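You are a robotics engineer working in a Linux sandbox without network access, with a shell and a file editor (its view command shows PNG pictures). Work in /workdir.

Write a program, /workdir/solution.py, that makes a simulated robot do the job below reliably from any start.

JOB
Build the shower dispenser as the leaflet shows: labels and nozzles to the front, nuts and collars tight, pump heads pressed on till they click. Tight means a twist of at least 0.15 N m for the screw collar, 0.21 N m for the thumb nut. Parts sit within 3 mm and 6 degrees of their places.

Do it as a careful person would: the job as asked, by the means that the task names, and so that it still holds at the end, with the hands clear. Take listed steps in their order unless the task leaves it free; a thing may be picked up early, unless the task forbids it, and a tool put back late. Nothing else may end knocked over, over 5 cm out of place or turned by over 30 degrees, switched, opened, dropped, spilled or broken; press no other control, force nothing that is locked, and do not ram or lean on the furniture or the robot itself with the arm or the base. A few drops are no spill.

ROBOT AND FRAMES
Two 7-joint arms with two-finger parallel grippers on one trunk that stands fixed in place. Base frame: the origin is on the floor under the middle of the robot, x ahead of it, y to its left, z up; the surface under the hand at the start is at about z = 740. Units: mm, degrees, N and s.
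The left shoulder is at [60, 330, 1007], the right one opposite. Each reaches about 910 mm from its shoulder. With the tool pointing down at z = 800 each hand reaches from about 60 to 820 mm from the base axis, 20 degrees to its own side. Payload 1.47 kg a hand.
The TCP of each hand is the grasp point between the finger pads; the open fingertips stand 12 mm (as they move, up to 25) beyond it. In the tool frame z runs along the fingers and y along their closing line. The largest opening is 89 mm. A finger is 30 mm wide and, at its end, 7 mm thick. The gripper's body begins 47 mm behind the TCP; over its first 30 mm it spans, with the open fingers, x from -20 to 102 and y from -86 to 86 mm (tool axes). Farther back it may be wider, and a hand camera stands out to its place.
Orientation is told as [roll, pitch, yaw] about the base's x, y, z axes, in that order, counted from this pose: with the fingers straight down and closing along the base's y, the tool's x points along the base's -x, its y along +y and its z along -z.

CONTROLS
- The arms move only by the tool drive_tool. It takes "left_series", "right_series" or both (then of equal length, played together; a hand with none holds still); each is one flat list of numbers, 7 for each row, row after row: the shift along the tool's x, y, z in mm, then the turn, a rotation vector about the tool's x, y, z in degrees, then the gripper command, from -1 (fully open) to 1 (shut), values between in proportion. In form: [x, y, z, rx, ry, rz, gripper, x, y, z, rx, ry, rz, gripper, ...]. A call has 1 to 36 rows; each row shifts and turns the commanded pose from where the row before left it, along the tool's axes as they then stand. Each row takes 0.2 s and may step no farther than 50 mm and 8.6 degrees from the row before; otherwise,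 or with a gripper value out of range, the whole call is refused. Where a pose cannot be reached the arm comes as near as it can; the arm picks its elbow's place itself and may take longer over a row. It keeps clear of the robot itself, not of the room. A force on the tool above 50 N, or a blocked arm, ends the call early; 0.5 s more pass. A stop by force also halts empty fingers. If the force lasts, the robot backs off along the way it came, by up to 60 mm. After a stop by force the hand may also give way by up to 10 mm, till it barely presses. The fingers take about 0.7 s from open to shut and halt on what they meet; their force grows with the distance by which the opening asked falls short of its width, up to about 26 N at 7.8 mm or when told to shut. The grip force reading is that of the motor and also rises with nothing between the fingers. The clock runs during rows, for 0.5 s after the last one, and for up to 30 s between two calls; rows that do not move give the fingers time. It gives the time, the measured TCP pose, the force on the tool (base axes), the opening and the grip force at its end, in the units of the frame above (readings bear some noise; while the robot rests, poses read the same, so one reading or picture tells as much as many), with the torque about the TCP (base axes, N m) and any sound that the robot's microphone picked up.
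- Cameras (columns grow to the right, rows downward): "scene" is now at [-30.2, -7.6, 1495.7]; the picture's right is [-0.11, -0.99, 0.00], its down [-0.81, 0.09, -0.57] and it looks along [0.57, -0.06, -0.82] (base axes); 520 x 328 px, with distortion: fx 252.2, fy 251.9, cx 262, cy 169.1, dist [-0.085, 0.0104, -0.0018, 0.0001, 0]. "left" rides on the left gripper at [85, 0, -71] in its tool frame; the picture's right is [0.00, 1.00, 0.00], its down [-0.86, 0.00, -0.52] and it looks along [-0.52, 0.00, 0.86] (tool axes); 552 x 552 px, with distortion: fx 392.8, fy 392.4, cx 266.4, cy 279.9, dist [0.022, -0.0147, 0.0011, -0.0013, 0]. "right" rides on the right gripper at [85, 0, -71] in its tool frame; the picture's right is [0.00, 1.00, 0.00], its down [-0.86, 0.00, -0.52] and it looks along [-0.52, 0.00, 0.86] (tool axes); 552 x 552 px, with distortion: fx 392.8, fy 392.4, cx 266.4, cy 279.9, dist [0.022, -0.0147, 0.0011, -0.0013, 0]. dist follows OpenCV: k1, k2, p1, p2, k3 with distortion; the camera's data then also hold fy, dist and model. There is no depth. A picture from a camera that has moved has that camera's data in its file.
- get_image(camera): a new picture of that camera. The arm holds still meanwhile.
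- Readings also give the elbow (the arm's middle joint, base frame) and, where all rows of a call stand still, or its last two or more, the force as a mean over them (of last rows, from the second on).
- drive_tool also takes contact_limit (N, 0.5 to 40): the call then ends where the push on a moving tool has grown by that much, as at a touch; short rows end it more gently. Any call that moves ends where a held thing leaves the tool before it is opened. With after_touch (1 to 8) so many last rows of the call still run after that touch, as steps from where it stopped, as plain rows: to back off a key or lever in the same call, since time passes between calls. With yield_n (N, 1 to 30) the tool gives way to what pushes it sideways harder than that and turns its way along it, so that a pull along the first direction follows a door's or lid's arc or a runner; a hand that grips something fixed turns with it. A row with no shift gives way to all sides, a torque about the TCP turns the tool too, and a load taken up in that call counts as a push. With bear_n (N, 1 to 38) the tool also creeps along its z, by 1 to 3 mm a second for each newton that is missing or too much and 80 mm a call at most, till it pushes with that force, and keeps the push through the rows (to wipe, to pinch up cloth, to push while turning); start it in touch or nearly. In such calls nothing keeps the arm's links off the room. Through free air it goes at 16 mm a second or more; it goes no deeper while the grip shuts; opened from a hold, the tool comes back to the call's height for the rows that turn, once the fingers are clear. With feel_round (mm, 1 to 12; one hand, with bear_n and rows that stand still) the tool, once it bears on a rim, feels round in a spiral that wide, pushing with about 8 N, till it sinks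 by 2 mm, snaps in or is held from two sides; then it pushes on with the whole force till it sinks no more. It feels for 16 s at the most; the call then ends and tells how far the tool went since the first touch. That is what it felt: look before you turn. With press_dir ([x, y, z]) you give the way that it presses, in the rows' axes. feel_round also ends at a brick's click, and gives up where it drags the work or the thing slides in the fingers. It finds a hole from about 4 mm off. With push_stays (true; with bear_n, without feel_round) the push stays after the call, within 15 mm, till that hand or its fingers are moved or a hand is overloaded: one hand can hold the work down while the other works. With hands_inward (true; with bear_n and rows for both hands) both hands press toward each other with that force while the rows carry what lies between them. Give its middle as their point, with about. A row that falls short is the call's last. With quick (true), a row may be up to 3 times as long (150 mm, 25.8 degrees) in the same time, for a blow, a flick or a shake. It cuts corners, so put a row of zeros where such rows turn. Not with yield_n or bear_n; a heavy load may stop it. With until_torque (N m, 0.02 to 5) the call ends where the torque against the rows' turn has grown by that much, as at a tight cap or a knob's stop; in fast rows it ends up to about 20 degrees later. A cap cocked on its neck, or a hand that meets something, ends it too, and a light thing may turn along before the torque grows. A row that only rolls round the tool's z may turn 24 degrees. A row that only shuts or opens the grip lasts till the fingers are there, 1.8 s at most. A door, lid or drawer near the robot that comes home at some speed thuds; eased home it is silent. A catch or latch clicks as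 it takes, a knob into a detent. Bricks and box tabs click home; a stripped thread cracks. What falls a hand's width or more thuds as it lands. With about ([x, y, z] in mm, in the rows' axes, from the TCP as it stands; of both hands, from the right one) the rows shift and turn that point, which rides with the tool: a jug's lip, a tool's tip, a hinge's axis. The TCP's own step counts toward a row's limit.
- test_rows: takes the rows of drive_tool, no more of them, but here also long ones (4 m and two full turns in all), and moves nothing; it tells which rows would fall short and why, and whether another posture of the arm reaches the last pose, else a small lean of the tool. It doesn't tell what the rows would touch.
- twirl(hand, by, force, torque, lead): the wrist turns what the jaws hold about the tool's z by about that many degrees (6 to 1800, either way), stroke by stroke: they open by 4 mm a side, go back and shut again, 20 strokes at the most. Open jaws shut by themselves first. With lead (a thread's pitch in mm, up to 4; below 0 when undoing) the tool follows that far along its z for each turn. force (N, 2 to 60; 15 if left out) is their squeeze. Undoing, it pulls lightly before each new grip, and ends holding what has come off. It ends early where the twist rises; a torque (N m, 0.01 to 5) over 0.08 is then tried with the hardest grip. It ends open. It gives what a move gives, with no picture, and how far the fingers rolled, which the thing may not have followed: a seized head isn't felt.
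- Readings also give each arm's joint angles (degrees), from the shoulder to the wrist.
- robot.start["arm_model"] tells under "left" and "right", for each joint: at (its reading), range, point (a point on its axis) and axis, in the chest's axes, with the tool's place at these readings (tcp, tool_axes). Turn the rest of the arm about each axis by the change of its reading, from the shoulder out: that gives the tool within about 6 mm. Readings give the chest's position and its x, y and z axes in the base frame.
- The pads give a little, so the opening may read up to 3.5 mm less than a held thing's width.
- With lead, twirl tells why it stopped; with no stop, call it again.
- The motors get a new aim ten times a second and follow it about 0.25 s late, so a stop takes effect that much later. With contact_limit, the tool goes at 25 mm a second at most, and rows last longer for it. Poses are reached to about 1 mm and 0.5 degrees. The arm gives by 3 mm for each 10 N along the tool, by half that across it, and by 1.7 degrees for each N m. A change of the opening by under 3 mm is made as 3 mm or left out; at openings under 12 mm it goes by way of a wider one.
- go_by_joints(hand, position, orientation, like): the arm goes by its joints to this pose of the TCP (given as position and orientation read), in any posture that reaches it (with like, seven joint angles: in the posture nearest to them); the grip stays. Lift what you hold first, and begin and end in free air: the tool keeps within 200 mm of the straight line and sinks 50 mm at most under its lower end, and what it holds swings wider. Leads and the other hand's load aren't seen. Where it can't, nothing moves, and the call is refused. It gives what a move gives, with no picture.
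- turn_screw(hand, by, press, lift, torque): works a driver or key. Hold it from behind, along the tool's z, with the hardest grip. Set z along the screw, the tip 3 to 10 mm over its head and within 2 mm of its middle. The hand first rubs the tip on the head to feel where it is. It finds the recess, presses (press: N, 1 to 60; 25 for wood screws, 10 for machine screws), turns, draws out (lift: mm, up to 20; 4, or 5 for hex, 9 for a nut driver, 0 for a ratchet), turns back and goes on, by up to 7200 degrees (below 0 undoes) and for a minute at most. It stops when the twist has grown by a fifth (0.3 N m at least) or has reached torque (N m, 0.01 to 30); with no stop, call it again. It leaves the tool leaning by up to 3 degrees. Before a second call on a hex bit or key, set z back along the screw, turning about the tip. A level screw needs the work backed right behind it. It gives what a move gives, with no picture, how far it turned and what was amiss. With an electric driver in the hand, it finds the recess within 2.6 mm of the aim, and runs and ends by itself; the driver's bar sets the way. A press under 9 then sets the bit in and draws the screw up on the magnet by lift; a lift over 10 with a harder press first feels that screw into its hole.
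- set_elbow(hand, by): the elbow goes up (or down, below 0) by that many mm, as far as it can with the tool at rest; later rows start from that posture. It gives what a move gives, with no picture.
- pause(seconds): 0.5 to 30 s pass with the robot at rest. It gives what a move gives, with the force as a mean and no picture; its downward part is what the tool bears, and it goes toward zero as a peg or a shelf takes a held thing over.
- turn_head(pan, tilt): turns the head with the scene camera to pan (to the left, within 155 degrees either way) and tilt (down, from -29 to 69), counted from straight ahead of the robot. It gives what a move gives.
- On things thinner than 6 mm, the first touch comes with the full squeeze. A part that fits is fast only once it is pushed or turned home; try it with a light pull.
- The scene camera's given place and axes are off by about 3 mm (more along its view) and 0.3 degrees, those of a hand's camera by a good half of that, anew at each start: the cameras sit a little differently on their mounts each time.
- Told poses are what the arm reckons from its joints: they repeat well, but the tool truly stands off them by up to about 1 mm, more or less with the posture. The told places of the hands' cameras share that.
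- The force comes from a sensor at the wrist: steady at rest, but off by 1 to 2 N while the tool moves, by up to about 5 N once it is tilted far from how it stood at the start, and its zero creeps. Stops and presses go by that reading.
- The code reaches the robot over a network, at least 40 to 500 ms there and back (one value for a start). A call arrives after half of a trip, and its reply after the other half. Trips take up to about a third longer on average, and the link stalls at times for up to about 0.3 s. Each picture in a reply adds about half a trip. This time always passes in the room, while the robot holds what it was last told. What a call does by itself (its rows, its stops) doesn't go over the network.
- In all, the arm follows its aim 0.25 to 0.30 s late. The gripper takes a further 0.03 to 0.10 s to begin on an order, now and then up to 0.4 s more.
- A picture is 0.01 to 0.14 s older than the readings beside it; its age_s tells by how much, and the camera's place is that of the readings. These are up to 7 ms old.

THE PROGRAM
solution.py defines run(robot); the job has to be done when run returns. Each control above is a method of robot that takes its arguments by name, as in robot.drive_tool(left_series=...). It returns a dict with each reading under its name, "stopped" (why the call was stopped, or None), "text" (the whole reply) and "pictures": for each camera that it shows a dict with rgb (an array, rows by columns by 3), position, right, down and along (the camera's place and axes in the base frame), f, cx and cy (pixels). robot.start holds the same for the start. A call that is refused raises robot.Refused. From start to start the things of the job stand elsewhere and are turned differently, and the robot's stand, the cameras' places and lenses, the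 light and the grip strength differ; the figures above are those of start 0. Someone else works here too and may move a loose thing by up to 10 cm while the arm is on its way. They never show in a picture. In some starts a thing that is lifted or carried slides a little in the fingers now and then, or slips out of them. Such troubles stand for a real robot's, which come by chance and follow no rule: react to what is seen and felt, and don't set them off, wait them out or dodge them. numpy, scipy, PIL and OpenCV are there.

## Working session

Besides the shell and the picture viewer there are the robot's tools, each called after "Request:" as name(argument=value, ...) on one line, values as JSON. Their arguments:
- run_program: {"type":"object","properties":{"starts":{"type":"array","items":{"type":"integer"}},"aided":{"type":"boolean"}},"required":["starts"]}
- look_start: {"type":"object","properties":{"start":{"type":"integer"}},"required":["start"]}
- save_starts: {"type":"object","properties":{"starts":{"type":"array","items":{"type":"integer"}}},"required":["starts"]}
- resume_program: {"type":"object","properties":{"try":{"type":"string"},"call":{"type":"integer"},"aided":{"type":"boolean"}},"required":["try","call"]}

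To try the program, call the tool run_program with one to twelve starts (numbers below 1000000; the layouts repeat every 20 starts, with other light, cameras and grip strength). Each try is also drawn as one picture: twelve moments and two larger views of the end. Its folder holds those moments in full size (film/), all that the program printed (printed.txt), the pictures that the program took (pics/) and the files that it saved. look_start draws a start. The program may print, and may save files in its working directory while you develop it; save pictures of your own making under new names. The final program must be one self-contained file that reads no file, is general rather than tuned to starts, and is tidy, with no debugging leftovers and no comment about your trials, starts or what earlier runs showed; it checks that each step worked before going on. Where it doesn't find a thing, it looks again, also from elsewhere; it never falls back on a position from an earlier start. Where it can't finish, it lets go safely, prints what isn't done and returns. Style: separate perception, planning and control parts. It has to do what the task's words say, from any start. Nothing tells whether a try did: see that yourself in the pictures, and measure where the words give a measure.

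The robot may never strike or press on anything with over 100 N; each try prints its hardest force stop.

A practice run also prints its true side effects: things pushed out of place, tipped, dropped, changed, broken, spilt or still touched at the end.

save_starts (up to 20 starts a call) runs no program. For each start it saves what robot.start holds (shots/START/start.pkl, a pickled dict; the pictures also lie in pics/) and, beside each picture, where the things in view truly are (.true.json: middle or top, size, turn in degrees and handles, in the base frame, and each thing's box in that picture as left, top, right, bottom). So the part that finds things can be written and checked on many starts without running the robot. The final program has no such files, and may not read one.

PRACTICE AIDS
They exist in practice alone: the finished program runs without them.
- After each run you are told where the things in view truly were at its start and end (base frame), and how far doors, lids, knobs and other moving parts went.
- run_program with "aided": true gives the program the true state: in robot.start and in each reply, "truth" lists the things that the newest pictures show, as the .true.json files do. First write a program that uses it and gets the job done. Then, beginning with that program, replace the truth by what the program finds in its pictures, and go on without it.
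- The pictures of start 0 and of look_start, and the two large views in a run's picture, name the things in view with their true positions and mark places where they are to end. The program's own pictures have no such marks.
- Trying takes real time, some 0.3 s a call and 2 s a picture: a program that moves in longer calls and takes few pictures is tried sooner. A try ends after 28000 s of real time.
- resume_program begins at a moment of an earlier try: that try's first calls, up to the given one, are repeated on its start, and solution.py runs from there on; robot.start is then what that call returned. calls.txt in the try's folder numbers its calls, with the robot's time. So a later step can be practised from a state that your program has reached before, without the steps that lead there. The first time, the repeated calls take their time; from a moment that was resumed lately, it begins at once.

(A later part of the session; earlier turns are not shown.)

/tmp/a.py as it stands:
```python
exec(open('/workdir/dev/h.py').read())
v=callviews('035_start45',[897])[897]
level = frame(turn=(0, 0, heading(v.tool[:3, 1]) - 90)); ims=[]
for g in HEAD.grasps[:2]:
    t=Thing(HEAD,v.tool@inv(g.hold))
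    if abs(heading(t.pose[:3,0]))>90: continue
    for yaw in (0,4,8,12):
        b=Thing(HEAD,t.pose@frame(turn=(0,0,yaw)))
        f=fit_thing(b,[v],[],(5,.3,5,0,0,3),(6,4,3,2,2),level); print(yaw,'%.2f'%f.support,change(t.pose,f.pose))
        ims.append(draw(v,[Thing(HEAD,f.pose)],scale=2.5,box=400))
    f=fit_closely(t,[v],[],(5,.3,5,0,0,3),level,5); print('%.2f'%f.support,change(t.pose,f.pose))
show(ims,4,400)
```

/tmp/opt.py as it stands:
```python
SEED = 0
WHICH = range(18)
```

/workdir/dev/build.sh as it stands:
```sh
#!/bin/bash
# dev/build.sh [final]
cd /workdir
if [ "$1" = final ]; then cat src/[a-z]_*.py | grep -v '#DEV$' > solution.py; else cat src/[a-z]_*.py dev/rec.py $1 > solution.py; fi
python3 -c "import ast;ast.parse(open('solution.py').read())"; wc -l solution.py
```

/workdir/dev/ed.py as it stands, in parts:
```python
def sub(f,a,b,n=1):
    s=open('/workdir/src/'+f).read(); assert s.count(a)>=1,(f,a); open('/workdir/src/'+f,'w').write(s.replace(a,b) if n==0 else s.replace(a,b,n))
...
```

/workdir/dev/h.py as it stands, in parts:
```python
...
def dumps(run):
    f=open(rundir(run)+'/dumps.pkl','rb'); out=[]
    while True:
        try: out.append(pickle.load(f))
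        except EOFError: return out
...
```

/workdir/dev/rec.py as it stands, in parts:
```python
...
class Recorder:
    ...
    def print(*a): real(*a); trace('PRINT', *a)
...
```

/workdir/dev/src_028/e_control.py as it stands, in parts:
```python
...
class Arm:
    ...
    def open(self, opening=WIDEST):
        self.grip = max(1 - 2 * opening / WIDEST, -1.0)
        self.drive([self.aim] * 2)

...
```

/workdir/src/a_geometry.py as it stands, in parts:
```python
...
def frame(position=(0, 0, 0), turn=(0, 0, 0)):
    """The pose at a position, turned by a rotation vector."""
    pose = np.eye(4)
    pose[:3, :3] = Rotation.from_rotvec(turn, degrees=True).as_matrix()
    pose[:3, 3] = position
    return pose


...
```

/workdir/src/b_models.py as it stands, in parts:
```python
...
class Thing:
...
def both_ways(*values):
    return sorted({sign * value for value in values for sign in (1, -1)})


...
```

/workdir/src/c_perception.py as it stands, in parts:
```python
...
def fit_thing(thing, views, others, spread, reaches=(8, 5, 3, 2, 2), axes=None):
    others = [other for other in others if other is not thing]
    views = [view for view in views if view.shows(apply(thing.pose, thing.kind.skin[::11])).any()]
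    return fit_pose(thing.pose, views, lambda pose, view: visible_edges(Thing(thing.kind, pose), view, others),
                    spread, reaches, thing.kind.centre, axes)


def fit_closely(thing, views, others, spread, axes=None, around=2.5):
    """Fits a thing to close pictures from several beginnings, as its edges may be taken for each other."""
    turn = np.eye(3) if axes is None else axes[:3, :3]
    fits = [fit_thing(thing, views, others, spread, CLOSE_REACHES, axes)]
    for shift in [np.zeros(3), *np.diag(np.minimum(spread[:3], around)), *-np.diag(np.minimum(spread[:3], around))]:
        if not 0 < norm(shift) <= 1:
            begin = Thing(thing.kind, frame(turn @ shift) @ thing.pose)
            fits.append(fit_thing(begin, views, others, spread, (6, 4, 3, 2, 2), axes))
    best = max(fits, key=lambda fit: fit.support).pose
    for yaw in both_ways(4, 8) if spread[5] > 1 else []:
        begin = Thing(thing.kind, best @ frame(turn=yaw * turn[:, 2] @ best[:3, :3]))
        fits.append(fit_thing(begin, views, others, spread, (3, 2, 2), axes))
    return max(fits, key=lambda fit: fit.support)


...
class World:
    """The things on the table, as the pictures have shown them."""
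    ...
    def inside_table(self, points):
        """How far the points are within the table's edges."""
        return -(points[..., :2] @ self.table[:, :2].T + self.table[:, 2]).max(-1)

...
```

View /workdir/v/a.png

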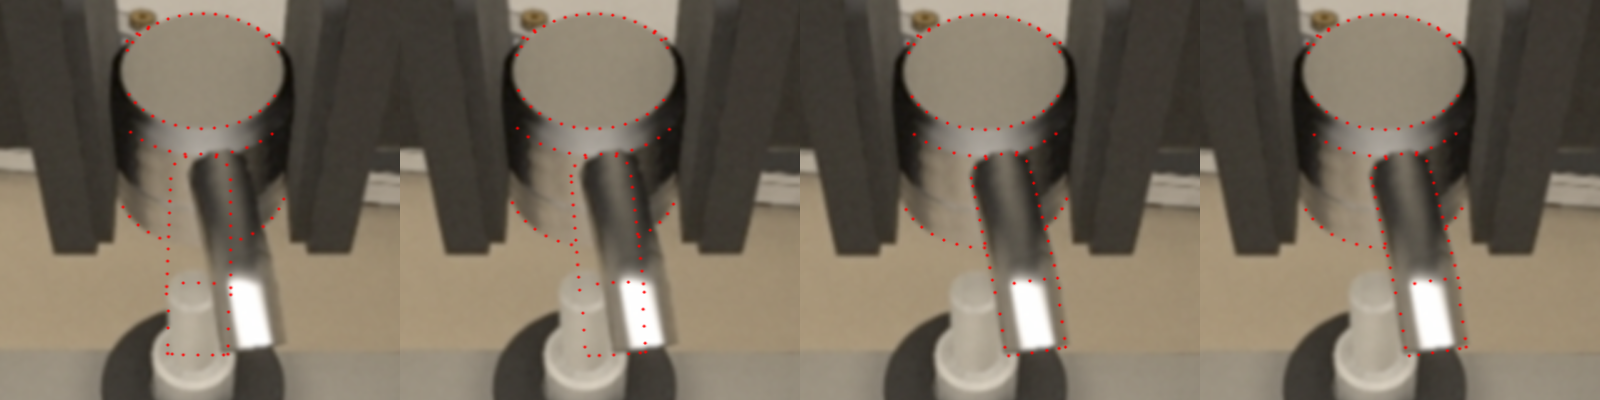

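```bash
cd /workdir; cat > /tmp/e.py <<'EOF'
exec(open('/workdir/dev/ed.py').read())
sub('c_perception.py','''    for yaw in both_ways(4, 8) if spread[5] > 1 else []:
        begin = Thing(thing.kind, best @ frame(turn=yaw * turn[:, 2] @ best[:3, :3]))
        fits.append(fit_thing(begin, views, others, spread, (3, 2, 2), axes))''','''    for yaw in both_ways(4, 8, 12) if spread[5] > 1 else []:
        begin = Thing(thing.kind, best @ frame(turn=yaw * turn[:, 2] @ best[:3, :3]))
        fits.append(fit_thing(begin, views, others, spread, (5, 3, 2, 2), axes))''')
EOF
python3 /tmp/e.py; OMP_NUM_THREADS=1 python3 /tmp/a.py | tail -1;  printf 'SEED = 0\nWHICH = range(18)\n' > /tmp/opt.py; dev/build.sh "/tmp/opt.py dev/inject.py"; rm -rf runs/02[0-8]*/pics runs/02[0-8]*/film
```

```text
0.84 [-0.81 -0.07  1.62 -0.    0.    9.41]
2225 solution.py
```

Request:
run_program(starts=[1,4,10,13], aided=true)

```text
start 1: the program ran to its end; ended at 2286 s after 1160 calls; force stops 0; side effects: none; picture: runs/036_start1/film.png
truly, at the start (base frame, mm): shampoo refill bottle middle [370.0, 71.0, 801.0], turned 177.0 degrees; pump insert middle [502.0, -443.0, 815.0], turned -97.0 degrees; shampoo tag middle [428.0, 247.0, 765.0], turned -122.0 degrees; conditioner refill bottle middle [637.0, 128.0, 801.0], turned 123.0 degrees; pump insert middle [556.0, -449.0, 815.0], turned -97.0 degrees; conditioner tag middle [485.0, 341.0, 765.0], turned -122.0 degrees; body wash refill bottle middle [593.0, 265.0, 801.0], turned 173.0 degrees; body wash tag middle [456.0, 294.0, 765.0], turned -122.0 degrees; locking bar middle [480.0, 38.0, 754.0], turned -89.0 degrees; screw collar middle [415.0, -137.0, 748.0], turned -92.0 degrees; pump head middle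 [709.0, -177.0, 749.0], turned -35.0 degrees; screw collar middle [439.0, -249.0, 748.0], turned -104.0 degrees; pump head middle [619.0, -316.0, 749.0], turned -89.0 degrees; screw collar middle [501.0, -362.0, 748.0], turned -134.0 degrees; pump head middle [596.0, -227.0, 749.0], turned -41.0 degrees; thumb nut middle [554.0, 153.0, 747.0], turned -126.0 degrees
truly, at the end (base frame, mm): shampoo refill bottle middle [621.0, 17.0, 807.0], turned -90.0 degrees; pump insert middle [502.0, -443.0, 815.0], turned -97.0 degrees; shampoo tag middle [428.0, 247.0, 765.0], turned -122.0 degrees; conditioner refill bottle middle [621.0, -51.0, 807.0], turned -90.0 degrees; pump insert middle [556.0, -449.0, 815.0], turned -97.0 degrees; conditioner tag middle [485.0, 341.0, 765.0], turned -122.0 degrees; body wash refill bottle middle [637.0, -118.0, 809.0], turned -90.0 degrees; pump insert middle [611.0, -455.0, 815.0], turned -97.0 degrees; body wash tag middle [456.0, 294.0, 765.0], turned -122.0 degrees; locking bar middle [480.0, 38.0, 754.0], turned -89.0 degrees; screw collar middle [415.0, -137.0, 748.0], turned -92.0 degrees; screw collar middle [439.0, -249.0, 748.0], turned -104.0 degrees; pump head middle [619.0, -316.0, 749.0], turned -89.0 degrees; screw collar middle [501.0, -362.0, 748.0], turned -134.0 degrees; pump head middle [349.0, -346.0, 749.0], turned -56.0 degrees; thumb nut middle [564.0, 185.0, 747.0], turned -112.0 degrees
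Trouble: injected.
Trouble: injected.
Trouble: injected.
Trouble: no blue bottle is to be found.
Trouble: no blue bottle is to be found.
undone ['blue bottle', 'locking bar', 'left thumb nut', 'right thumb nut', 'insert of the orange bottle', 'insert of the green bottle', 'insert of the blue bottle', 'collar of the orange bottle', 'collar of the green bottle', 'collar of the blue bottle', 'head of the orange bottle', 'head of the green bottle', 'head of the blue bottle', 'orange tag', 'green tag', 'blue tag']

start 4: the program ran to its end; ended at 1755 s after 967 calls; force stops 0; side effects: none; picture: runs/036_start4/film.png
truly, at the start (base frame, mm): shampoo refill bottle middle [375.0, 534.0, 801.0], turned -5.0 degrees; pump insert middle [405.0, -307.0, 815.0], turned -111.0 degrees; shampoo tag middle [251.0, 386.0, 765.0], turned -113.0 degrees; conditioner refill bottle middle [473.0, 442.0, 801.0], turned -167.0 degrees; pump insert middle [456.0, -326.0, 815.0], turned -111.0 degrees; conditioner tag middle [294.0, 487.0, 765.0], turned -113.0 degrees; body wash refill bottle middle [435.0, 293.0, 801.0], turned -180.0 degrees; pump insert middle [508.0, -346.0, 815.0], turned -111.0 degrees; body wash tag middle [273.0, 436.0, 765.0], turned -113.0 degrees; locking bar middle [275.0, 175.0, 754.0], turned -82.0 degrees; screw collar middle [377.0, 27.0, 748.0], turned -99.0 degrees; pump head middle [492.0, -171.0, 749.0], turned -49.0 degrees; screw collar middle [338.0, -233.0, 748.0], turned -116.0 degrees; pump head middle [413.0, -161.0, 749.0], turned -91.0 degrees; screw collar middle [266.0, -261.0, 748.0], turned 121.0 degrees; pump head middle [334.0, -48.0, 749.0], turned -8.0 degrees
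truly, at the end (base frame, mm): shampoo refill bottle middle [472.0, 167.0, 807.0], turned -91.0 degrees; pump insert middle [405.0, -307.0, 815.0], turned -111.0 degrees; shampoo tag middle [251.0, 386.0, 765.0], turned -113.0 degrees; conditioner refill bottle middle [472.0, 99.0, 807.0], turned -90.0 degrees; pump insert middle [456.0, -326.0, 815.0], turned -111.0 degrees; conditioner tag middle [294.0, 487.0, 765.0], turned -113.0 degrees; body wash refill bottle middle [376.0, 28.0, 817.0], turned -117.0 degrees; pump insert middle [508.0, -346.0, 815.0], turned -111.0 degrees; body wash tag middle [273.0, 436.0, 765.0], turned -113.0 degrees; locking bar middle [275.0, 175.0, 754.0], turned -82.0 degrees; pump head middle [492.0, -171.0, 749.0], turned -49.0 degrees; screw collar middle [338.0, -233.0, 748.0], turned -116.0 degrees; pump head middle [413.0, -161.0, 749.0], turned -91.0 degrees; screw collar middle [266.0, -261.0, 748.0], turned 121.0 degrees; pump head middle [334.0, -48.0, 749.0], turned -8.0 degrees; thumb nut middle [377.0, 130.0, 747.0], turned 28.0 degrees
Trouble: injected.
Trouble: injected.
Trouble: injected.
Trouble: no blue bottle is to be found.
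Trouble: the left arm ended 11 mm and 2 degrees short of its pose.
undone ['blue bottle', 'locking bar', 'left thumb nut', 'right thumb nut', 'insert of the orange bottle', 'insert of the green bottle', 'insert of the blue bottle', 'collar of the orange bottle', 'collar of the green bottle', 'collar of the blue bottle', 'head of the orange bottle', 'head of the green bottle', 'head of the blue bottle', 'orange tag', 'green tag', 'blue tag']

start 10: the program ran to its end; ended at 759 s after 396 calls; force stops 0; side effects: none; picture: runs/036_start10/film.png
truly, at the start (base frame, mm): shampoo refill bottle middle [372.0, 273.0, 801.0], turned 62.0 degrees; pump insert middle [367.0, -378.0, 815.0], turned -80.0 degrees; shampoo tag middle [286.0, 301.0, 765.0], turned -84.0 degrees; conditioner refill bottle middle [454.0, 194.0, 801.0], turned 129.0 degrees; pump insert middle [421.0, -369.0, 815.0], turned -80.0 degrees; conditioner tag middle [275.0, 411.0, 765.0], turned -84.0 degrees; body wash refill bottle middle [441.0, 418.0, 801.0], turned -158.0 degrees; pump insert middle [475.0, -360.0, 815.0], turned -80.0 degrees; body wash tag middle [281.0, 356.0, 765.0], turned -84.0 degrees; locking bar middle [308.0, 83.0, 754.0], turned -88.0 degrees; screw collar middle [298.0, -173.0, 748.0], turned -88.0 degrees; pump head middle [546.0, -219.0, 749.0], turned -81.0 degrees; screw collar middle [270.0, -228.0, 748.0], turned -88.0 degrees; pump head middle [461.0, -208.0, 749.0], turned 116.0 degrees; screw collar middle [230.0, -281.0, 748.0], turned 83.0 degrees; pump head middle [242.0, -110.0, 749.0], turned -56.0 degrees
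truly, at the end (base frame, mm): shampoo refill bottle middle [257.0, 179.0, 773.0], turned 2.0 degrees; pump insert middle [367.0, -378.0, 815.0], turned -80.0 degrees; shampoo tag middle [286.0, 301.0, 765.0], turned -84.0 degrees; conditioner refill bottle middle [454.0, 194.0, 801.0], turned 129.0 degrees; pump insert middle [421.0, -369.0, 815.0], turned -80.0 degrees; conditioner tag middle [275.0, 411.0, 765.0], turned -84.0 degrees; body wash refill bottle middle [441.0, 418.0, 801.0], turned -158.0 degrees; pump insert middle [475.0, -360.0, 815.0], turned -80.0 degrees; body wash tag middle [281.0, 356.0, 765.0], turned -84.0 degrees; locking bar middle [309.0, 87.0, 754.0], turned -88.0 degrees; screw collar middle [298.0, -173.0, 748.0], turned -88.0 degrees; pump head middle [546.0, -219.0, 749.0], turned -81.0 degrees; screw collar middle [270.0, -228.0, 748.0], turned -88.0 degrees; pump head middle [461.0, -208.0, 749.0], turned 116.0 degrees; screw collar middle [230.0, -281.0, 748.0], turned 83.0 degrees; pump head middle [242.0, -110.0, 749.0], turned -56.0 degrees
Trouble: injected.
Trouble: the left arm stopped in row 11 (left hand): the held thing left the tool; the commanded pose is now the measured one.
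Trouble: the label of the orange bottle is not to be seen.
undone ['orange bottle', 'green bottle', 'blue bottle', 'locking bar', 'left thumb nut', 'right thumb nut', 'insert of the orange bottle', 'insert of the green bottle', 'insert of the blue bottle', 'collar of the orange bottle', 'collar of the green bottle', 'collar of the blue bottle', 'head of the orange bottle', 'head of the green bottle', 'head of the blue bottle', 'orange tag', 'green tag', 'blue tag']

start 13: the program ran to its end; ended at 17016 s after 8749 calls; force stops 0; side effects: sd nut1 on the floor; sd head2 is still touched; sd tag2 is still touched; picture: runs/036_start13/film.png
truly, at the start (base frame, mm): shampoo refill bottle middle [459.0, 166.0, 801.0], turned 96.0 degrees; pump insert middle [460.0, -511.0, 815.0], turned -67.0 degrees; shampoo tag middle [257.0, 201.0, 765.0], turned -93.0 degrees; conditioner refill bottle middle [556.0, -149.0, 801.0], turned 168.0 degrees; pump insert middle [511.0, -490.0, 815.0], turned -67.0 degrees; conditioner tag middle [262.0, 311.0, 765.0], turned -93.0 degrees; body wash refill bottle middle [336.0, 329.0, 801.0], turned 170.0 degrees; pump insert middle [562.0, -469.0, 815.0], turned -67.0 degrees; body wash tag middle [260.0, 256.0, 765.0], turned -93.0 degrees; locking bar middle [246.0, -48.0, 754.0], turned -96.0 degrees; screw collar middle [232.0, -270.0, 748.0], turned -151.0 degrees; pump head middle [482.0, -362.0, 749.0], turned -31.0 degrees; screw collar middle [315.0, -424.0, 748.0], turned -75.0 degrees; pump head middle [491.0, -291.0, 749.0], turned -110.0 degrees; screw collar middle [284.0, -356.0, 748.0], turned -77.0 degrees; pump head middle [322.0, -273.0, 749.0], turned -75.0 degrees
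truly, at the end (base frame, mm): shampoo refill bottle middle [471.0, -32.0, 807.0], turned -90.0 degrees; shampoo tag middle [424.0, -31.0, 766.0], turned 90.0 degrees; conditioner refill bottle middle [472.0, -100.0, 807.0], turned -89.0 degrees; conditioner tag middle [424.0, -100.0, 766.0], turned 90.0 degrees; body wash refill bottle middle [472.0, -168.0, 807.0], turned -89.0 degrees; pump insert middle [472.0, -168.0, 838.0], turned -153.0 degrees; body wash tag middle [182.0, 301.0, 742.0], turned -135.0 degrees; locking bar middle [473.0, -101.0, 849.0], turned -90.0 degrees; screw collar middle [471.0, -32.0, 865.0], turned -46.0 degrees; pump head middle [461.0, -32.0, 903.0], turned -90.0 degrees; screw collar middle [472.0, -100.0, 870.0], turned -165.0 degrees; pump head middle [461.0, -100.0, 903.0], turned -91.0 degrees; screw collar middle [472.0, -168.0, 865.0], turned 168.0 degrees; pump head middle [162.0, 454.0, 743.0], turned -133.0 degrees; thumb nut middle [472.0, 22.0, 859.0], turned -20.0 degrees; pump block middle [511.0, -489.0, 792.0], turned 23.0 degrees
Trouble: injected.
Trouble: injected.
Trouble: injected.
Trouble: injected.
Trouble: injected.
Trouble: injected.
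Trouble: no thumb nut is to be found.
Trouble: no thumb nut is to be found.
Trouble: injected.
Trouble: injected.
Trouble: injected.
Trouble: injected.
Trouble: injected.
Trouble: the collar of the green bottle does not go in.
Trouble: the collar of the green bottle does not go in.
Trouble: the collar of the green bottle does not go in.
Trouble: the collar of the green bottle does not go in.
Trouble: the collar of the green bottle does not go in.
Trouble: injected.
Trouble: injected.
Trouble: injected.
Trouble: no pump head is to be found.
Trouble: no pump head is to be found.
Trouble: injected.
Trouble: injected.
Trouble: injected.
Trouble: the label of the blue tag is not to be seen.
Trouble: the label of the blue tag is not to be seen.
undone ['right thumb nut', 'collar of the green bottle', 'head of the blue bottle', 'blue tag']
```

```bash
cd /workdir; for r in 036_start1 036_start4 036_start10; do echo == $r; grep -E "INJECT|PRINT|STEP|RELAY|SHOVE|seek|identify|HEARD|PLAN" runs/$r/trace.txt | cut -c1-190 | tail -24; done
```

```text
== 036_start1
796 seek blue bottle 10.8 [589.6,-118.4,785.] 90.0
820 identify blue bottle [(11, 89, 785), (10, 89, 785), (8, 0, 823), (8, 0, 823)] [(18, 45, 815), (15, 113, 798), (13, 106, 789)]
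820 seek blue bottle 8.5 [579.4,-118.3,823.] 0.0
844 identify blue bottle [(12, 89, 785), (12, 89, 785), (11, 0, 801), (11, 0, 801)] [(18, 104, 785), (16, 119, 793), (16, 46, 815)]
844 PRINT Trouble: no blue bottle is to be found.
898 seek blue bottle 25.0 [610.7,-119.1,823.] 0.0
922 identify blue bottle [(13, 89, 785), (13, 0, 801), (13, 0, 801), (12, 0, 801)] [(15, 81, 783), (14, 1, 801), (14, 1, 801)]
922 seek blue bottle 15.1 [592.7,-118.3,785.] 90.0
946 identify blue bottle [(12, 89, 790), (12, 89, 790), (10, 89, 770), (10, 0, 823)] [(14, 88, 792), (14, 89, 791), (14, 88, 792)]
946 seek blue bottle 11.5 [577.,-119.8,823.] 0.0
970 identify blue bottle [(14, 89, 776), (12, 89, 785), (9, 0, 823), (9, 0, 823)] [(16, 104, 785), (16, 88, 779), (16, 60, 807)]
970 seek blue bottle 10.0 [643.6,-112.7,823.] 0.0
994 identify blue bottle [(14, 89, 793), (13, 89, 780), (10, 0, 801), (10, 0, 801)] [(16, 5, 803), (16, 87, 796), (15, 87, 797)]
1064 seek blue bottle 23.6 [664.8,-117.9,801.] 0.0
1088 identify blue bottle [(15, 89, 785), (12, 0, 801), (12, 0, 801), (12, 0, 801)] [(14, 2, 802), (14, 77, 797), (14, 2, 802)]
1088 seek blue bottle 21.8 [622.8,-117.7,807.] 0.0
1112 identify blue bottle [(16, 89, 777), (12, 0, 801), (12, 0, 801), (12, 0, 801)] [(17, 89, 777), (16, 89, 778), (15, 104, 774)]
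1112 seek blue bottle 10.5 [586.9,-118.4,785.] 90.0
1136 identify blue bottle [(12, 89, 785), (10, 89, 785), (9, 0, 801), (9, 0, 801)] [(17, 45, 815), (15, 91, 780), (13, 114, 797)]
1136 seek blue bottle 8.2 [578.4,-118.,823.] 0.0
1160 identify blue bottle [(12, 0, 801), (12, 0, 801), (12, 0, 801), (12, 89, 785)] [(14, 4, 802), (14, 4, 802), (14, 4, 802)]
1160 PRINT Trouble: no blue bottle is to be found.
1160 STEP blue bottle False
1160 PRINT undone ['blue bottle', 'locking bar', 'left thumb nut', 'right thumb nut', 'insert of the orange bottle', 'insert of the green bottle', 'insert of the blue bottle', 'collar of the
== 036_start4
649 identify screw collar [(10, 89, 778), (10, 89, 778), (8, 89, 778), (6, 89, 778)] [(17, 81, 775), (17, 81, 775), (16, 80, 779)]
649 seek screw collar 7.4 [549.8,-603.,756.3] 90.0
675 identify screw collar [(4, 89, 756)] [(4, 88, 756)]
675 seek screw collar 5.4 [930.8,-60.9,748.] 0.0
745 seek blue bottle 28.4 [377.7,29.3,801.] 0.0
769 identify blue bottle [(26, 0, 801), (26, 0, 801), (26, 0, 801), (25, 0, 801)] [(26, 0, 801), (26, 0, 801), (26, 0, 801)]
769 seek blue bottle 9.2 [406.6,5.6,785.] 90.0
793 identify blue bottle [(20, 0, 805), (20, 0, 805), (20, 0, 805), (7, 89, 785)] [(30, 0, 805), (30, 0, 805), (30, 0, 805)]
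793 seek blue bottle 6.2 [407.1,55.9,785.] 90.0
817 identify blue bottle [(18, 0, 801), (18, 0, 801), (18, 0, 801), (8, 89, 763)] [(18, 0, 801), (18, 0, 801), (18, 0, 801)]
817 seek screw collar 17.9 [605.7,87.4,778.3] 90.0
841 identify screw collar [(22, 179, 770), (22, 179, 770), (22, 180, 770), (21, 0, 770)] [(37, 169, 759), (37, 169, 759), (37, 169, 759)]
841 seek screw collar 16.7 [487.4,134.4,778.3] 90.0
865 identify screw collar [(16, 89, 756), (16, 89, 756), (16, 89, 756), (12, 0, 770)] [(12, 95, 756), (12, 95, 756), (12, 96, 757)]
865 seek screw collar 6.5 [521.6,-15.1,748.] 0.0
881 identify screw collar [(10, 89, 778), (10, 89, 778), (10, 89, 778), (8, 0, 748)] [(17, 104, 773), (16, 91, 772), (16, 91, 772)]
881 seek screw collar 5.4 [930.8,-60.9,748.] 0.0
881 PRINT Trouble: no blue bottle is to be found.
935 seek blue bottle 24.6 [379.1,26.3,801.] 0.0
959 identify blue bottle [(24, 0, 801), (22, 0, 801), (22, 0, 801), (22, 0, 801)] [(24, 1, 801), (24, 1, 801), (24, 1, 801)]
959 seek blue bottle 10.4 [380.7,32.9,763.] 90.0
962 PRINT Trouble: the left arm ended 11 mm and 2 degrees short of its pose.
967 STEP blue bottle False
967 PRINT undone ['blue bottle', 'locking bar', 'left thumb nut', 'right thumb nut', 'insert of the orange bottle', 'insert of the green bottle', 'insert of the blue bottle', 'collar of the 
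== 036_start10
70 PLAN orange bottle left 1.8 [371.2,272.7,801.] 0.0 tilt 0.0
89 INJECT orange bottle 20 35 [357.6,136.9,783.9] 44.0
90 PRINT Trouble: injected.
149 seek orange bottle 17.8 [214.5,112.6,763.] 90.0
173 identify orange bottle [(18, 89, 769), (15, 89, 779), (12, 89, 768), (9, 89, 779)] [(29, 105, 771), (28, 74, 780), (22, 96, 773)]
173 seek orange bottle 15.2 [232.6,118.2,801.] 0.0
197 identify orange bottle [(25, 89, 767), (22, 89, 779), (17, 89, 768), (13, 89, 779)] [(78, 105, 771), (78, 105, 771), (78, 105, 771)]
206 RELAY orange bottle left 9.8 [250.6,117.9,771.5] 105.2 [635.,300.,742.6] 6.7
223 PRINT Trouble: the left arm stopped in row 11 (left hand): the held thing left the tool; the commanded pose is now the measured one.
282 seek orange bottle 22.0 [236.4,140.,801.] 0.0
306 identify orange bottle [(23, 89, 763), (23, 89, 768), (14, 89, 779), (13, 89, 763)] [(87, 101, 772), (87, 101, 772), (87, 101, 772)]
331 SHOVE orange bottle left [250.8,150.5,772.5] [210.3,80.3,765.6] [0.,0.,-1.] [22.5,39.,0.]
364 identify orange bottle [(23, 101, 772), (19, 89, 768), (17, 89, 767), (12, 89, 763)] [(79, 101, 772), (79, 101, 772), (78, 101, 772)]
396 PRINT Trouble: the label of the orange bottle is not to be seen.
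396 STEP orange bottle False
396 PRINT undone ['orange bottle', 'green bottle', 'blue bottle', 'locking bar', 'left thumb nut', 'right thumb nut', 'insert of the orange bottle', 'insert of the green bottle', 'insert of 
```

```bash
cd /workdir; grep -E "INJECT|PRINT|STEP|RELAY|SHOVE|HEARD|PLAN" runs/036_start13/trace.txt | cut -c1-150 | tail -95
```

```text
520 PLAN blue bottle left 11.6 [330.1,-53.1,763.] 90.0 tilt -55.0
557 STEP blue bottle True
558 PLAN locking bar right 2.0 [236.9,-49.2,754.3] 0.0 tilt 0.0
582 INJECT locking bar 3 18 [258.1,-54.8,775.3] 31.8
583 PRINT Trouble: injected.
667 PLAN locking bar right 8.5 [265.7,-56.,742.5] 0.0 tilt 0.0
717 STEP locking bar True
718 PLAN left thumb nut right 0.0 [358.5,-209.,747.] 0.0 tilt 0.0
746 INJECT thumb nut 7 20 [380.9,-111.3,784.3] 44.0
747 PRINT Trouble: injected.
831 PLAN left thumb nut left 0.0 [371.3,37.2,747.] 0.0 tilt 0.0
866 STEP left thumb nut True
867 PLAN right thumb nut right 0.7 [384.3,-110.8,747.] 0.0 tilt 0.0
886 INJECT thumb nut 7 14 [393.2,-192.5,826.7] 87.3
887 PRINT Trouble: injected.
888 HEARD thud, thud
1016 PRINT Trouble: no thumb nut is to be found.
1140 PRINT Trouble: no thumb nut is to be found.
1140 STEP right thumb nut False
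1265 PLAN insert of the orange bottle right 0.0 [461.6,-511.8,815.5] 0.0 tilt 0.0
1294 INJECT pump insert 30 54 [410.,-261.,875.] 135.5
1295 HEARD thud
1295 PRINT Trouble: injected.
1449 PLAN insert of the orange bottle right 0.0 [512.2,-490.2,815.5] 0.0 tilt 0.0
1489 STEP insert of the orange bottle True
1490 PLAN insert of the green bottle right 0.0 [562.8,-468.6,815.5] 0.0 tilt 0.0
1518 INJECT pump insert 36 55 [566.7,-228.4,874.8] 135.5
1519 HEARD thud
1519 PRINT Trouble: injected.
1673 RELAY pump insert right 7.1 [419.6,-318.2,748.6] 84.5 [346.3,210.,742.5] 84.5
1732 PLAN insert of the green bottle left 11.6 [410.,203.8,748.6] 84.5 tilt 55.0
1784 STEP insert of the green bottle True
1785 RELAY pump insert left 8.0 [602.1,-203.5,748.6] 84.5 [365.,165.,742.5] 84.5
1811 INJECT pump insert 25 28 [365.,165.4,848.9] 106.8
1812 HEARD thud
1812 PRINT Trouble: injected.
1966 PLAN insert of the blue bottle left 7.3 [381.8,178.4,748.6] 84.5 tilt -30.0
2019 STEP insert of the blue bottle True
2026 PLAN collar of the orange bottle right 5.9 [234.6,-270.2,748.] 0.0 tilt -15.0
2050 INJECT screw collar 22 32 [364.8,-68.9,793.9] 54.0
2051 PRINT Trouble: injected.
2205 PLAN collar of the orange bottle right 0.0 [363.1,-78.1,748.] 0.0 tilt 0.0
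2261 STEP collar of the orange bottle True
2262 PLAN collar of the green bottle right 0.5 [316.9,-425.4,748.] 0.0 tilt 0.0
2285 INJECT screw collar 64 64 [472.7,-99.1,927.5] 187.5
2287 PRINT Trouble: injected.
2497 PLAN collar of the green bottle right 2.5 [285.6,-357.5,748.] 0.0 tilt 0.0
2604 PRINT Trouble: the collar of the green bottle does not go in.
2858 PLAN collar of the green bottle right 4.0 [286.,-357.,748.] 0.1 tilt 0.0
2953 PRINT Trouble: the collar of the green bottle does not go in.
3191 PLAN collar of the green bottle right 4.0 [286.,-357.4,748.] 0.1 tilt 0.0
3304 PRINT Trouble: the collar of the green bottle does not go in.
3560 PLAN collar of the green bottle right 4.6 [285.8,-357.3,748.] 0.5 tilt 0.0
3644 PRINT Trouble: the collar of the green bottle does not go in.
3898 PLAN collar of the green bottle right 4.5 [286.,-357.4,748.] 0.4 tilt 0.0
3983 PRINT Trouble: the collar of the green bottle does not go in.
4000 STEP collar of the green bottle False
4207 PLAN collar of the blue bottle right 2.6 [285.9,-356.9,748.] 0.4 tilt 0.0
4237 INJECT screw collar 37 58 [337.3,-210.5,784.3] 44.0
4238 PRINT Trouble: injected.
4512 PLAN collar of the blue bottle right 0.0 [329.3,-211.1,748.] 0.0 tilt 0.0
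4549 STEP collar of the blue bottle True
4550 PLAN head of the orange bottle left 0.1 [323.9,-273.9,749.2] 0.0 tilt 0.0
4570 INJECT pump head 19 25 [401.4,-52.7,874.4] 134.0
4571 HEARD thud
4571 PRINT Trouble: injected.
4985 PLAN head of the orange bottle right 0.3 [482.6,-362.2,749.2] 0.0 tilt 0.0
5037 STEP head of the orange bottle True
5038 PLAN head of the green bottle right 3.3 [492.6,-291.,749.2] 0.0 tilt 15.0
5063 INJECT pump head 19 22 [493.4,-132.1,923.6] 184.0
5064 HEARD thud
5064 PRINT Trouble: injected.
5500 PLAN head of the green bottle right 4.2 [618.4,-188.2,749.2] 0.0 tilt 15.0
5543 STEP head of the green bottle True
5925 PRINT Trouble: no pump head is to be found.
6299 PRINT Trouble: no pump head is to be found.
6299 STEP head of the blue bottle False
6666 PLAN orange tag left 11.5 [257.8,201.3,765.] 0.0 tilt -32.0
6690 INJECT orange tag 25 28 [395.3,-10.5,798.] 59.0
6691 PRINT Trouble: injected.
7095 RELAY orange tag right 21.0 [371.6,-11.2,741.8] 90.0 [350.,155.,741.9] 90.0
7169 PLAN orange tag left 19.3 [350.,134.4,741.9] 90.1 tilt 58.0
7219 STEP orange tag True
7220 PLAN green tag left 11.5 [263.,311.1,765.] 0.0 tilt -32.0
7239 INJECT green tag 19 31 [288.7,105.4,798.9] 59.0
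7240 PRINT Trouble: injected.
7735 PLAN green tag left 5.3 [287.9,106.3,760.] 0.0 tilt -32.0
7781 STEP green tag True
7791 RELAY blue tag left 17.1 [256.6,259.,769.3] 180.0 [382.,150.,759.4] 116.7
7819 INJECT blue tag 4 35 [272.,251.7,822.7] 43.0
7820 PRINT Trouble: injected.
8269 PRINT Trouble: the label of the blue tag is not to be seen.
8749 PRINT Trouble: the label of the blue tag is not to be seen.
8749 STEP blue tag False
8749 PRINT undone ['right thumb nut', 'collar of the green bottle', 'head of the blue bottle', 'blue tag']
```

```bash
cd /workdir; dev/build.sh final; awk '($1>=2285 && $1<=2497)' runs/036_start13/trace.txt | cut -c1-170 | head -30; echo; awk '($1>=7240 && $1<=7830)' runs/036_start13/trace.txt | grep -E "tag|label" | cut -c1-170 | head -30; echo;  awk '($1>=4571 && $1<=4985)' runs/036_start13/trace.txt | grep -E "head" | cut -c1-170 | head -12; echo; awk '($1>=360)' runs/036_start10/trace.txt | cut -c1-150 | head; python3 - <<'EOF'
exec(open('/workdir/dev/h.py').read())
d=dumps('036_start13')[-1]; T=d['table']
W=World.__new__(World); W.table=T
print([ (x,y,round(float(W.inside_table(np.array([x,y])))) ) for x,y in ((162,454),(182,301),(200,0),(200,-400))])
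EOF
```

```text
2110 solution.py
2285 INJECT screw collar 64 64 [472.7,-99.1,927.5] 187.5
2287 PRINT Trouble: injected.
2346 seek screw collar 26.0 [488.5,-134.,778.3] 90.0
2362 identify screw collar [(20, 89, 867), (19, 89, 756), (19, 89, 756), (18, 0, 859)] [(47, 44, 872), (42, 28, 866), (36, 71, 874)]
2362 seek screw collar 17.2 [503.1,29.2,770.] 0.0
2386 identify screw collar [(16, 180, 748), (16, 180, 748), (16, 180, 748), (9, 89, 867)] [(36, 167, 751), (36, 167, 751), (27, 153, 754)]
2386 seek screw collar 13.0 [485.7,2.1,778.3] 90.0
2402 identify screw collar [(14, 89, 872), (14, 89, 872), (13, 180, 863), (13, 180, 863)] [(38, 162, 868), (38, 162, 868), (18, 86, 872)]
2402 seek screw collar 7.9 [925.5,-412.8,756.3] 90.0
2402 survey 21 ['thumb nut', 'screw collar']
2472 seek screw collar 12.8 [495.2,30.,770.] 180.0
2496 identify screw collar [(10, 89, 756), (9, 89, 863), (9, 89, 863), (8, 0, 859)] [(20, 103, 864), (19, 119, 864), (18, 93, 863)]
2496 seek screw collar 7.9 [925.5,-412.8,756.3] 90.0
2496 seek screw collar 6.7 [934.,-26.8,756.3] 90.0
2496 survey 21 ['thumb nut', 'screw collar']
2497 PLAN collar of the green bottle right 2.5 [285.6,-357.5,748.] 0.0 tilt 0.0

7299 seek green tag 95.5 [287.9,105.5,760.] 0.0
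7323 identify green tag [(84, 0, 759), (84, 0, 759), (84, 0, 759), (83, 0, 759)] [(84, 1, 760), (84, 1, 760), (84, 1, 760)]
7323 seek blue tag 24.1 [257.1,254.8,779.] 0.0
7348 identify blue tag [(25, 0, 764), (21, 0, 778), (15, 0, 778), (15, 0, 778)] [(27, 5, 765), (18, 12, 768), (17, 10, 774)]
7348 seek blue tag 12.1 [478.8,-194.3,782.] 0.0
7526 survey 19 ['blue tag', 'thumb nut', 'screw collar', 'pump head']
7596 seek blue tag 33.0 [257.6,260.2,765.] 0.0
7620 identify blue tag [(53, 0, 769), (24, 0, 764), (21, 0, 778), (21, 0, 778)] [(51, 0, 769), (32, 6, 772), (32, 6, 769)]
7734 label [np.float64(0.34499145318577995), np.float64(0.01642010261470317), np.float64(0.008892803681624928), np.float64(0.028115998873504466)]
7735 PLAN green tag left 5.3 [287.9,106.3,760.] 0.0 tilt -32.0
7781 STEP green tag True
7781 label [None, None, None, None]
7790 label [np.float64(0.4402648747278275), np.float64(0.1695343883730972), np.float64(0.8479683419937182), np.float64(0.13325883673982752)]
7791 RELAY blue tag left 17.1 [256.6,259.,769.3] 180.0 [382.,150.,759.4] 116.7
7819 INJECT blue tag 4 35 [272.,251.7,822.7] 43.0

4686 seek pump head 17.3 [470.5,2.2,860.8] 0.0
4710 identify pump head [(25, 89, 748), (20, 89, 748), (19, 179, 749), (18, 179, 860)] [(29, 88, 750), (29, 81, 749), (28, 82, 753)]
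4710 seek pump head 11.3 [470.2,-59.9,860.8] 180.0
4734 identify pump head [(18, 89, 859), (13, 89, 859), (12, 89, 859), (12, 89, 873)] [(25, 91, 855), (24, 71, 856), (24, 154, 857)]
4734 seek pump head 11.1 [462.5,-34.4,903.2] 0.0
4758 identify pump head [(17, 89, 859), (16, 89, 859), (16, 0, 860), (16, 89, 859)] [(20, 14, 860), (19, 89, 856), (19, 104, 864)]
4758 seek pump head 9.3 [459.4,-125.1,873.8] 90.0
4782 identify pump head [(12, 0, 771), (11, 89, 859), (11, 89, 770), (11, 0, 771)] [(13, 89, 868), (13, 81, 873), (12, 85, 860)]
4782 survey 20 ['thumb nut', 'screw collar', 'pump head']
4902 seek pump head 12.2 [453.4,-9.4,860.8] 0.0
4926 identify pump head [(14, 0, 860), (13, 89, 859), (12, 179, 860), (12, 0, 860)] [(21, 5, 858), (19, 5, 862), (19, 14, 864)]
4926 seek pump head 8.4 [478.2,-224.2,860.8] 0.0

364 identify orange bottle [(23, 101, 772), (19, 89, 768), (17, 89, 767), (12, 89, 763)] [(79, 101, 772), (79, 101, 772), (78, 101, 772)]
364 label [np.float64(-0.339084630081512), None, None, None]
372 label [np.float64(-0.339084630081512), None, None, None]
380 label [np.float64(0.007408010272566323), None, None, np.float64(-0.13325472071778766)]
388 label [np.float64(0.007408010272566323), None, None, np.float64(-0.13325472071778766)]
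396 PRINT Trouble: the label of the orange bottle is not to be seen.
396 STEP orange bottle False
396 PRINT undone ['orange bottle', 'green bottle', 'blue bottle', 'locking bar', 'left thumb nut', 'right thumb nut', 'insert of the orange bottle', '
[(162, 454, -22), (182, 301, -1), (200, 0, 17), (200, -400, 18)]
```

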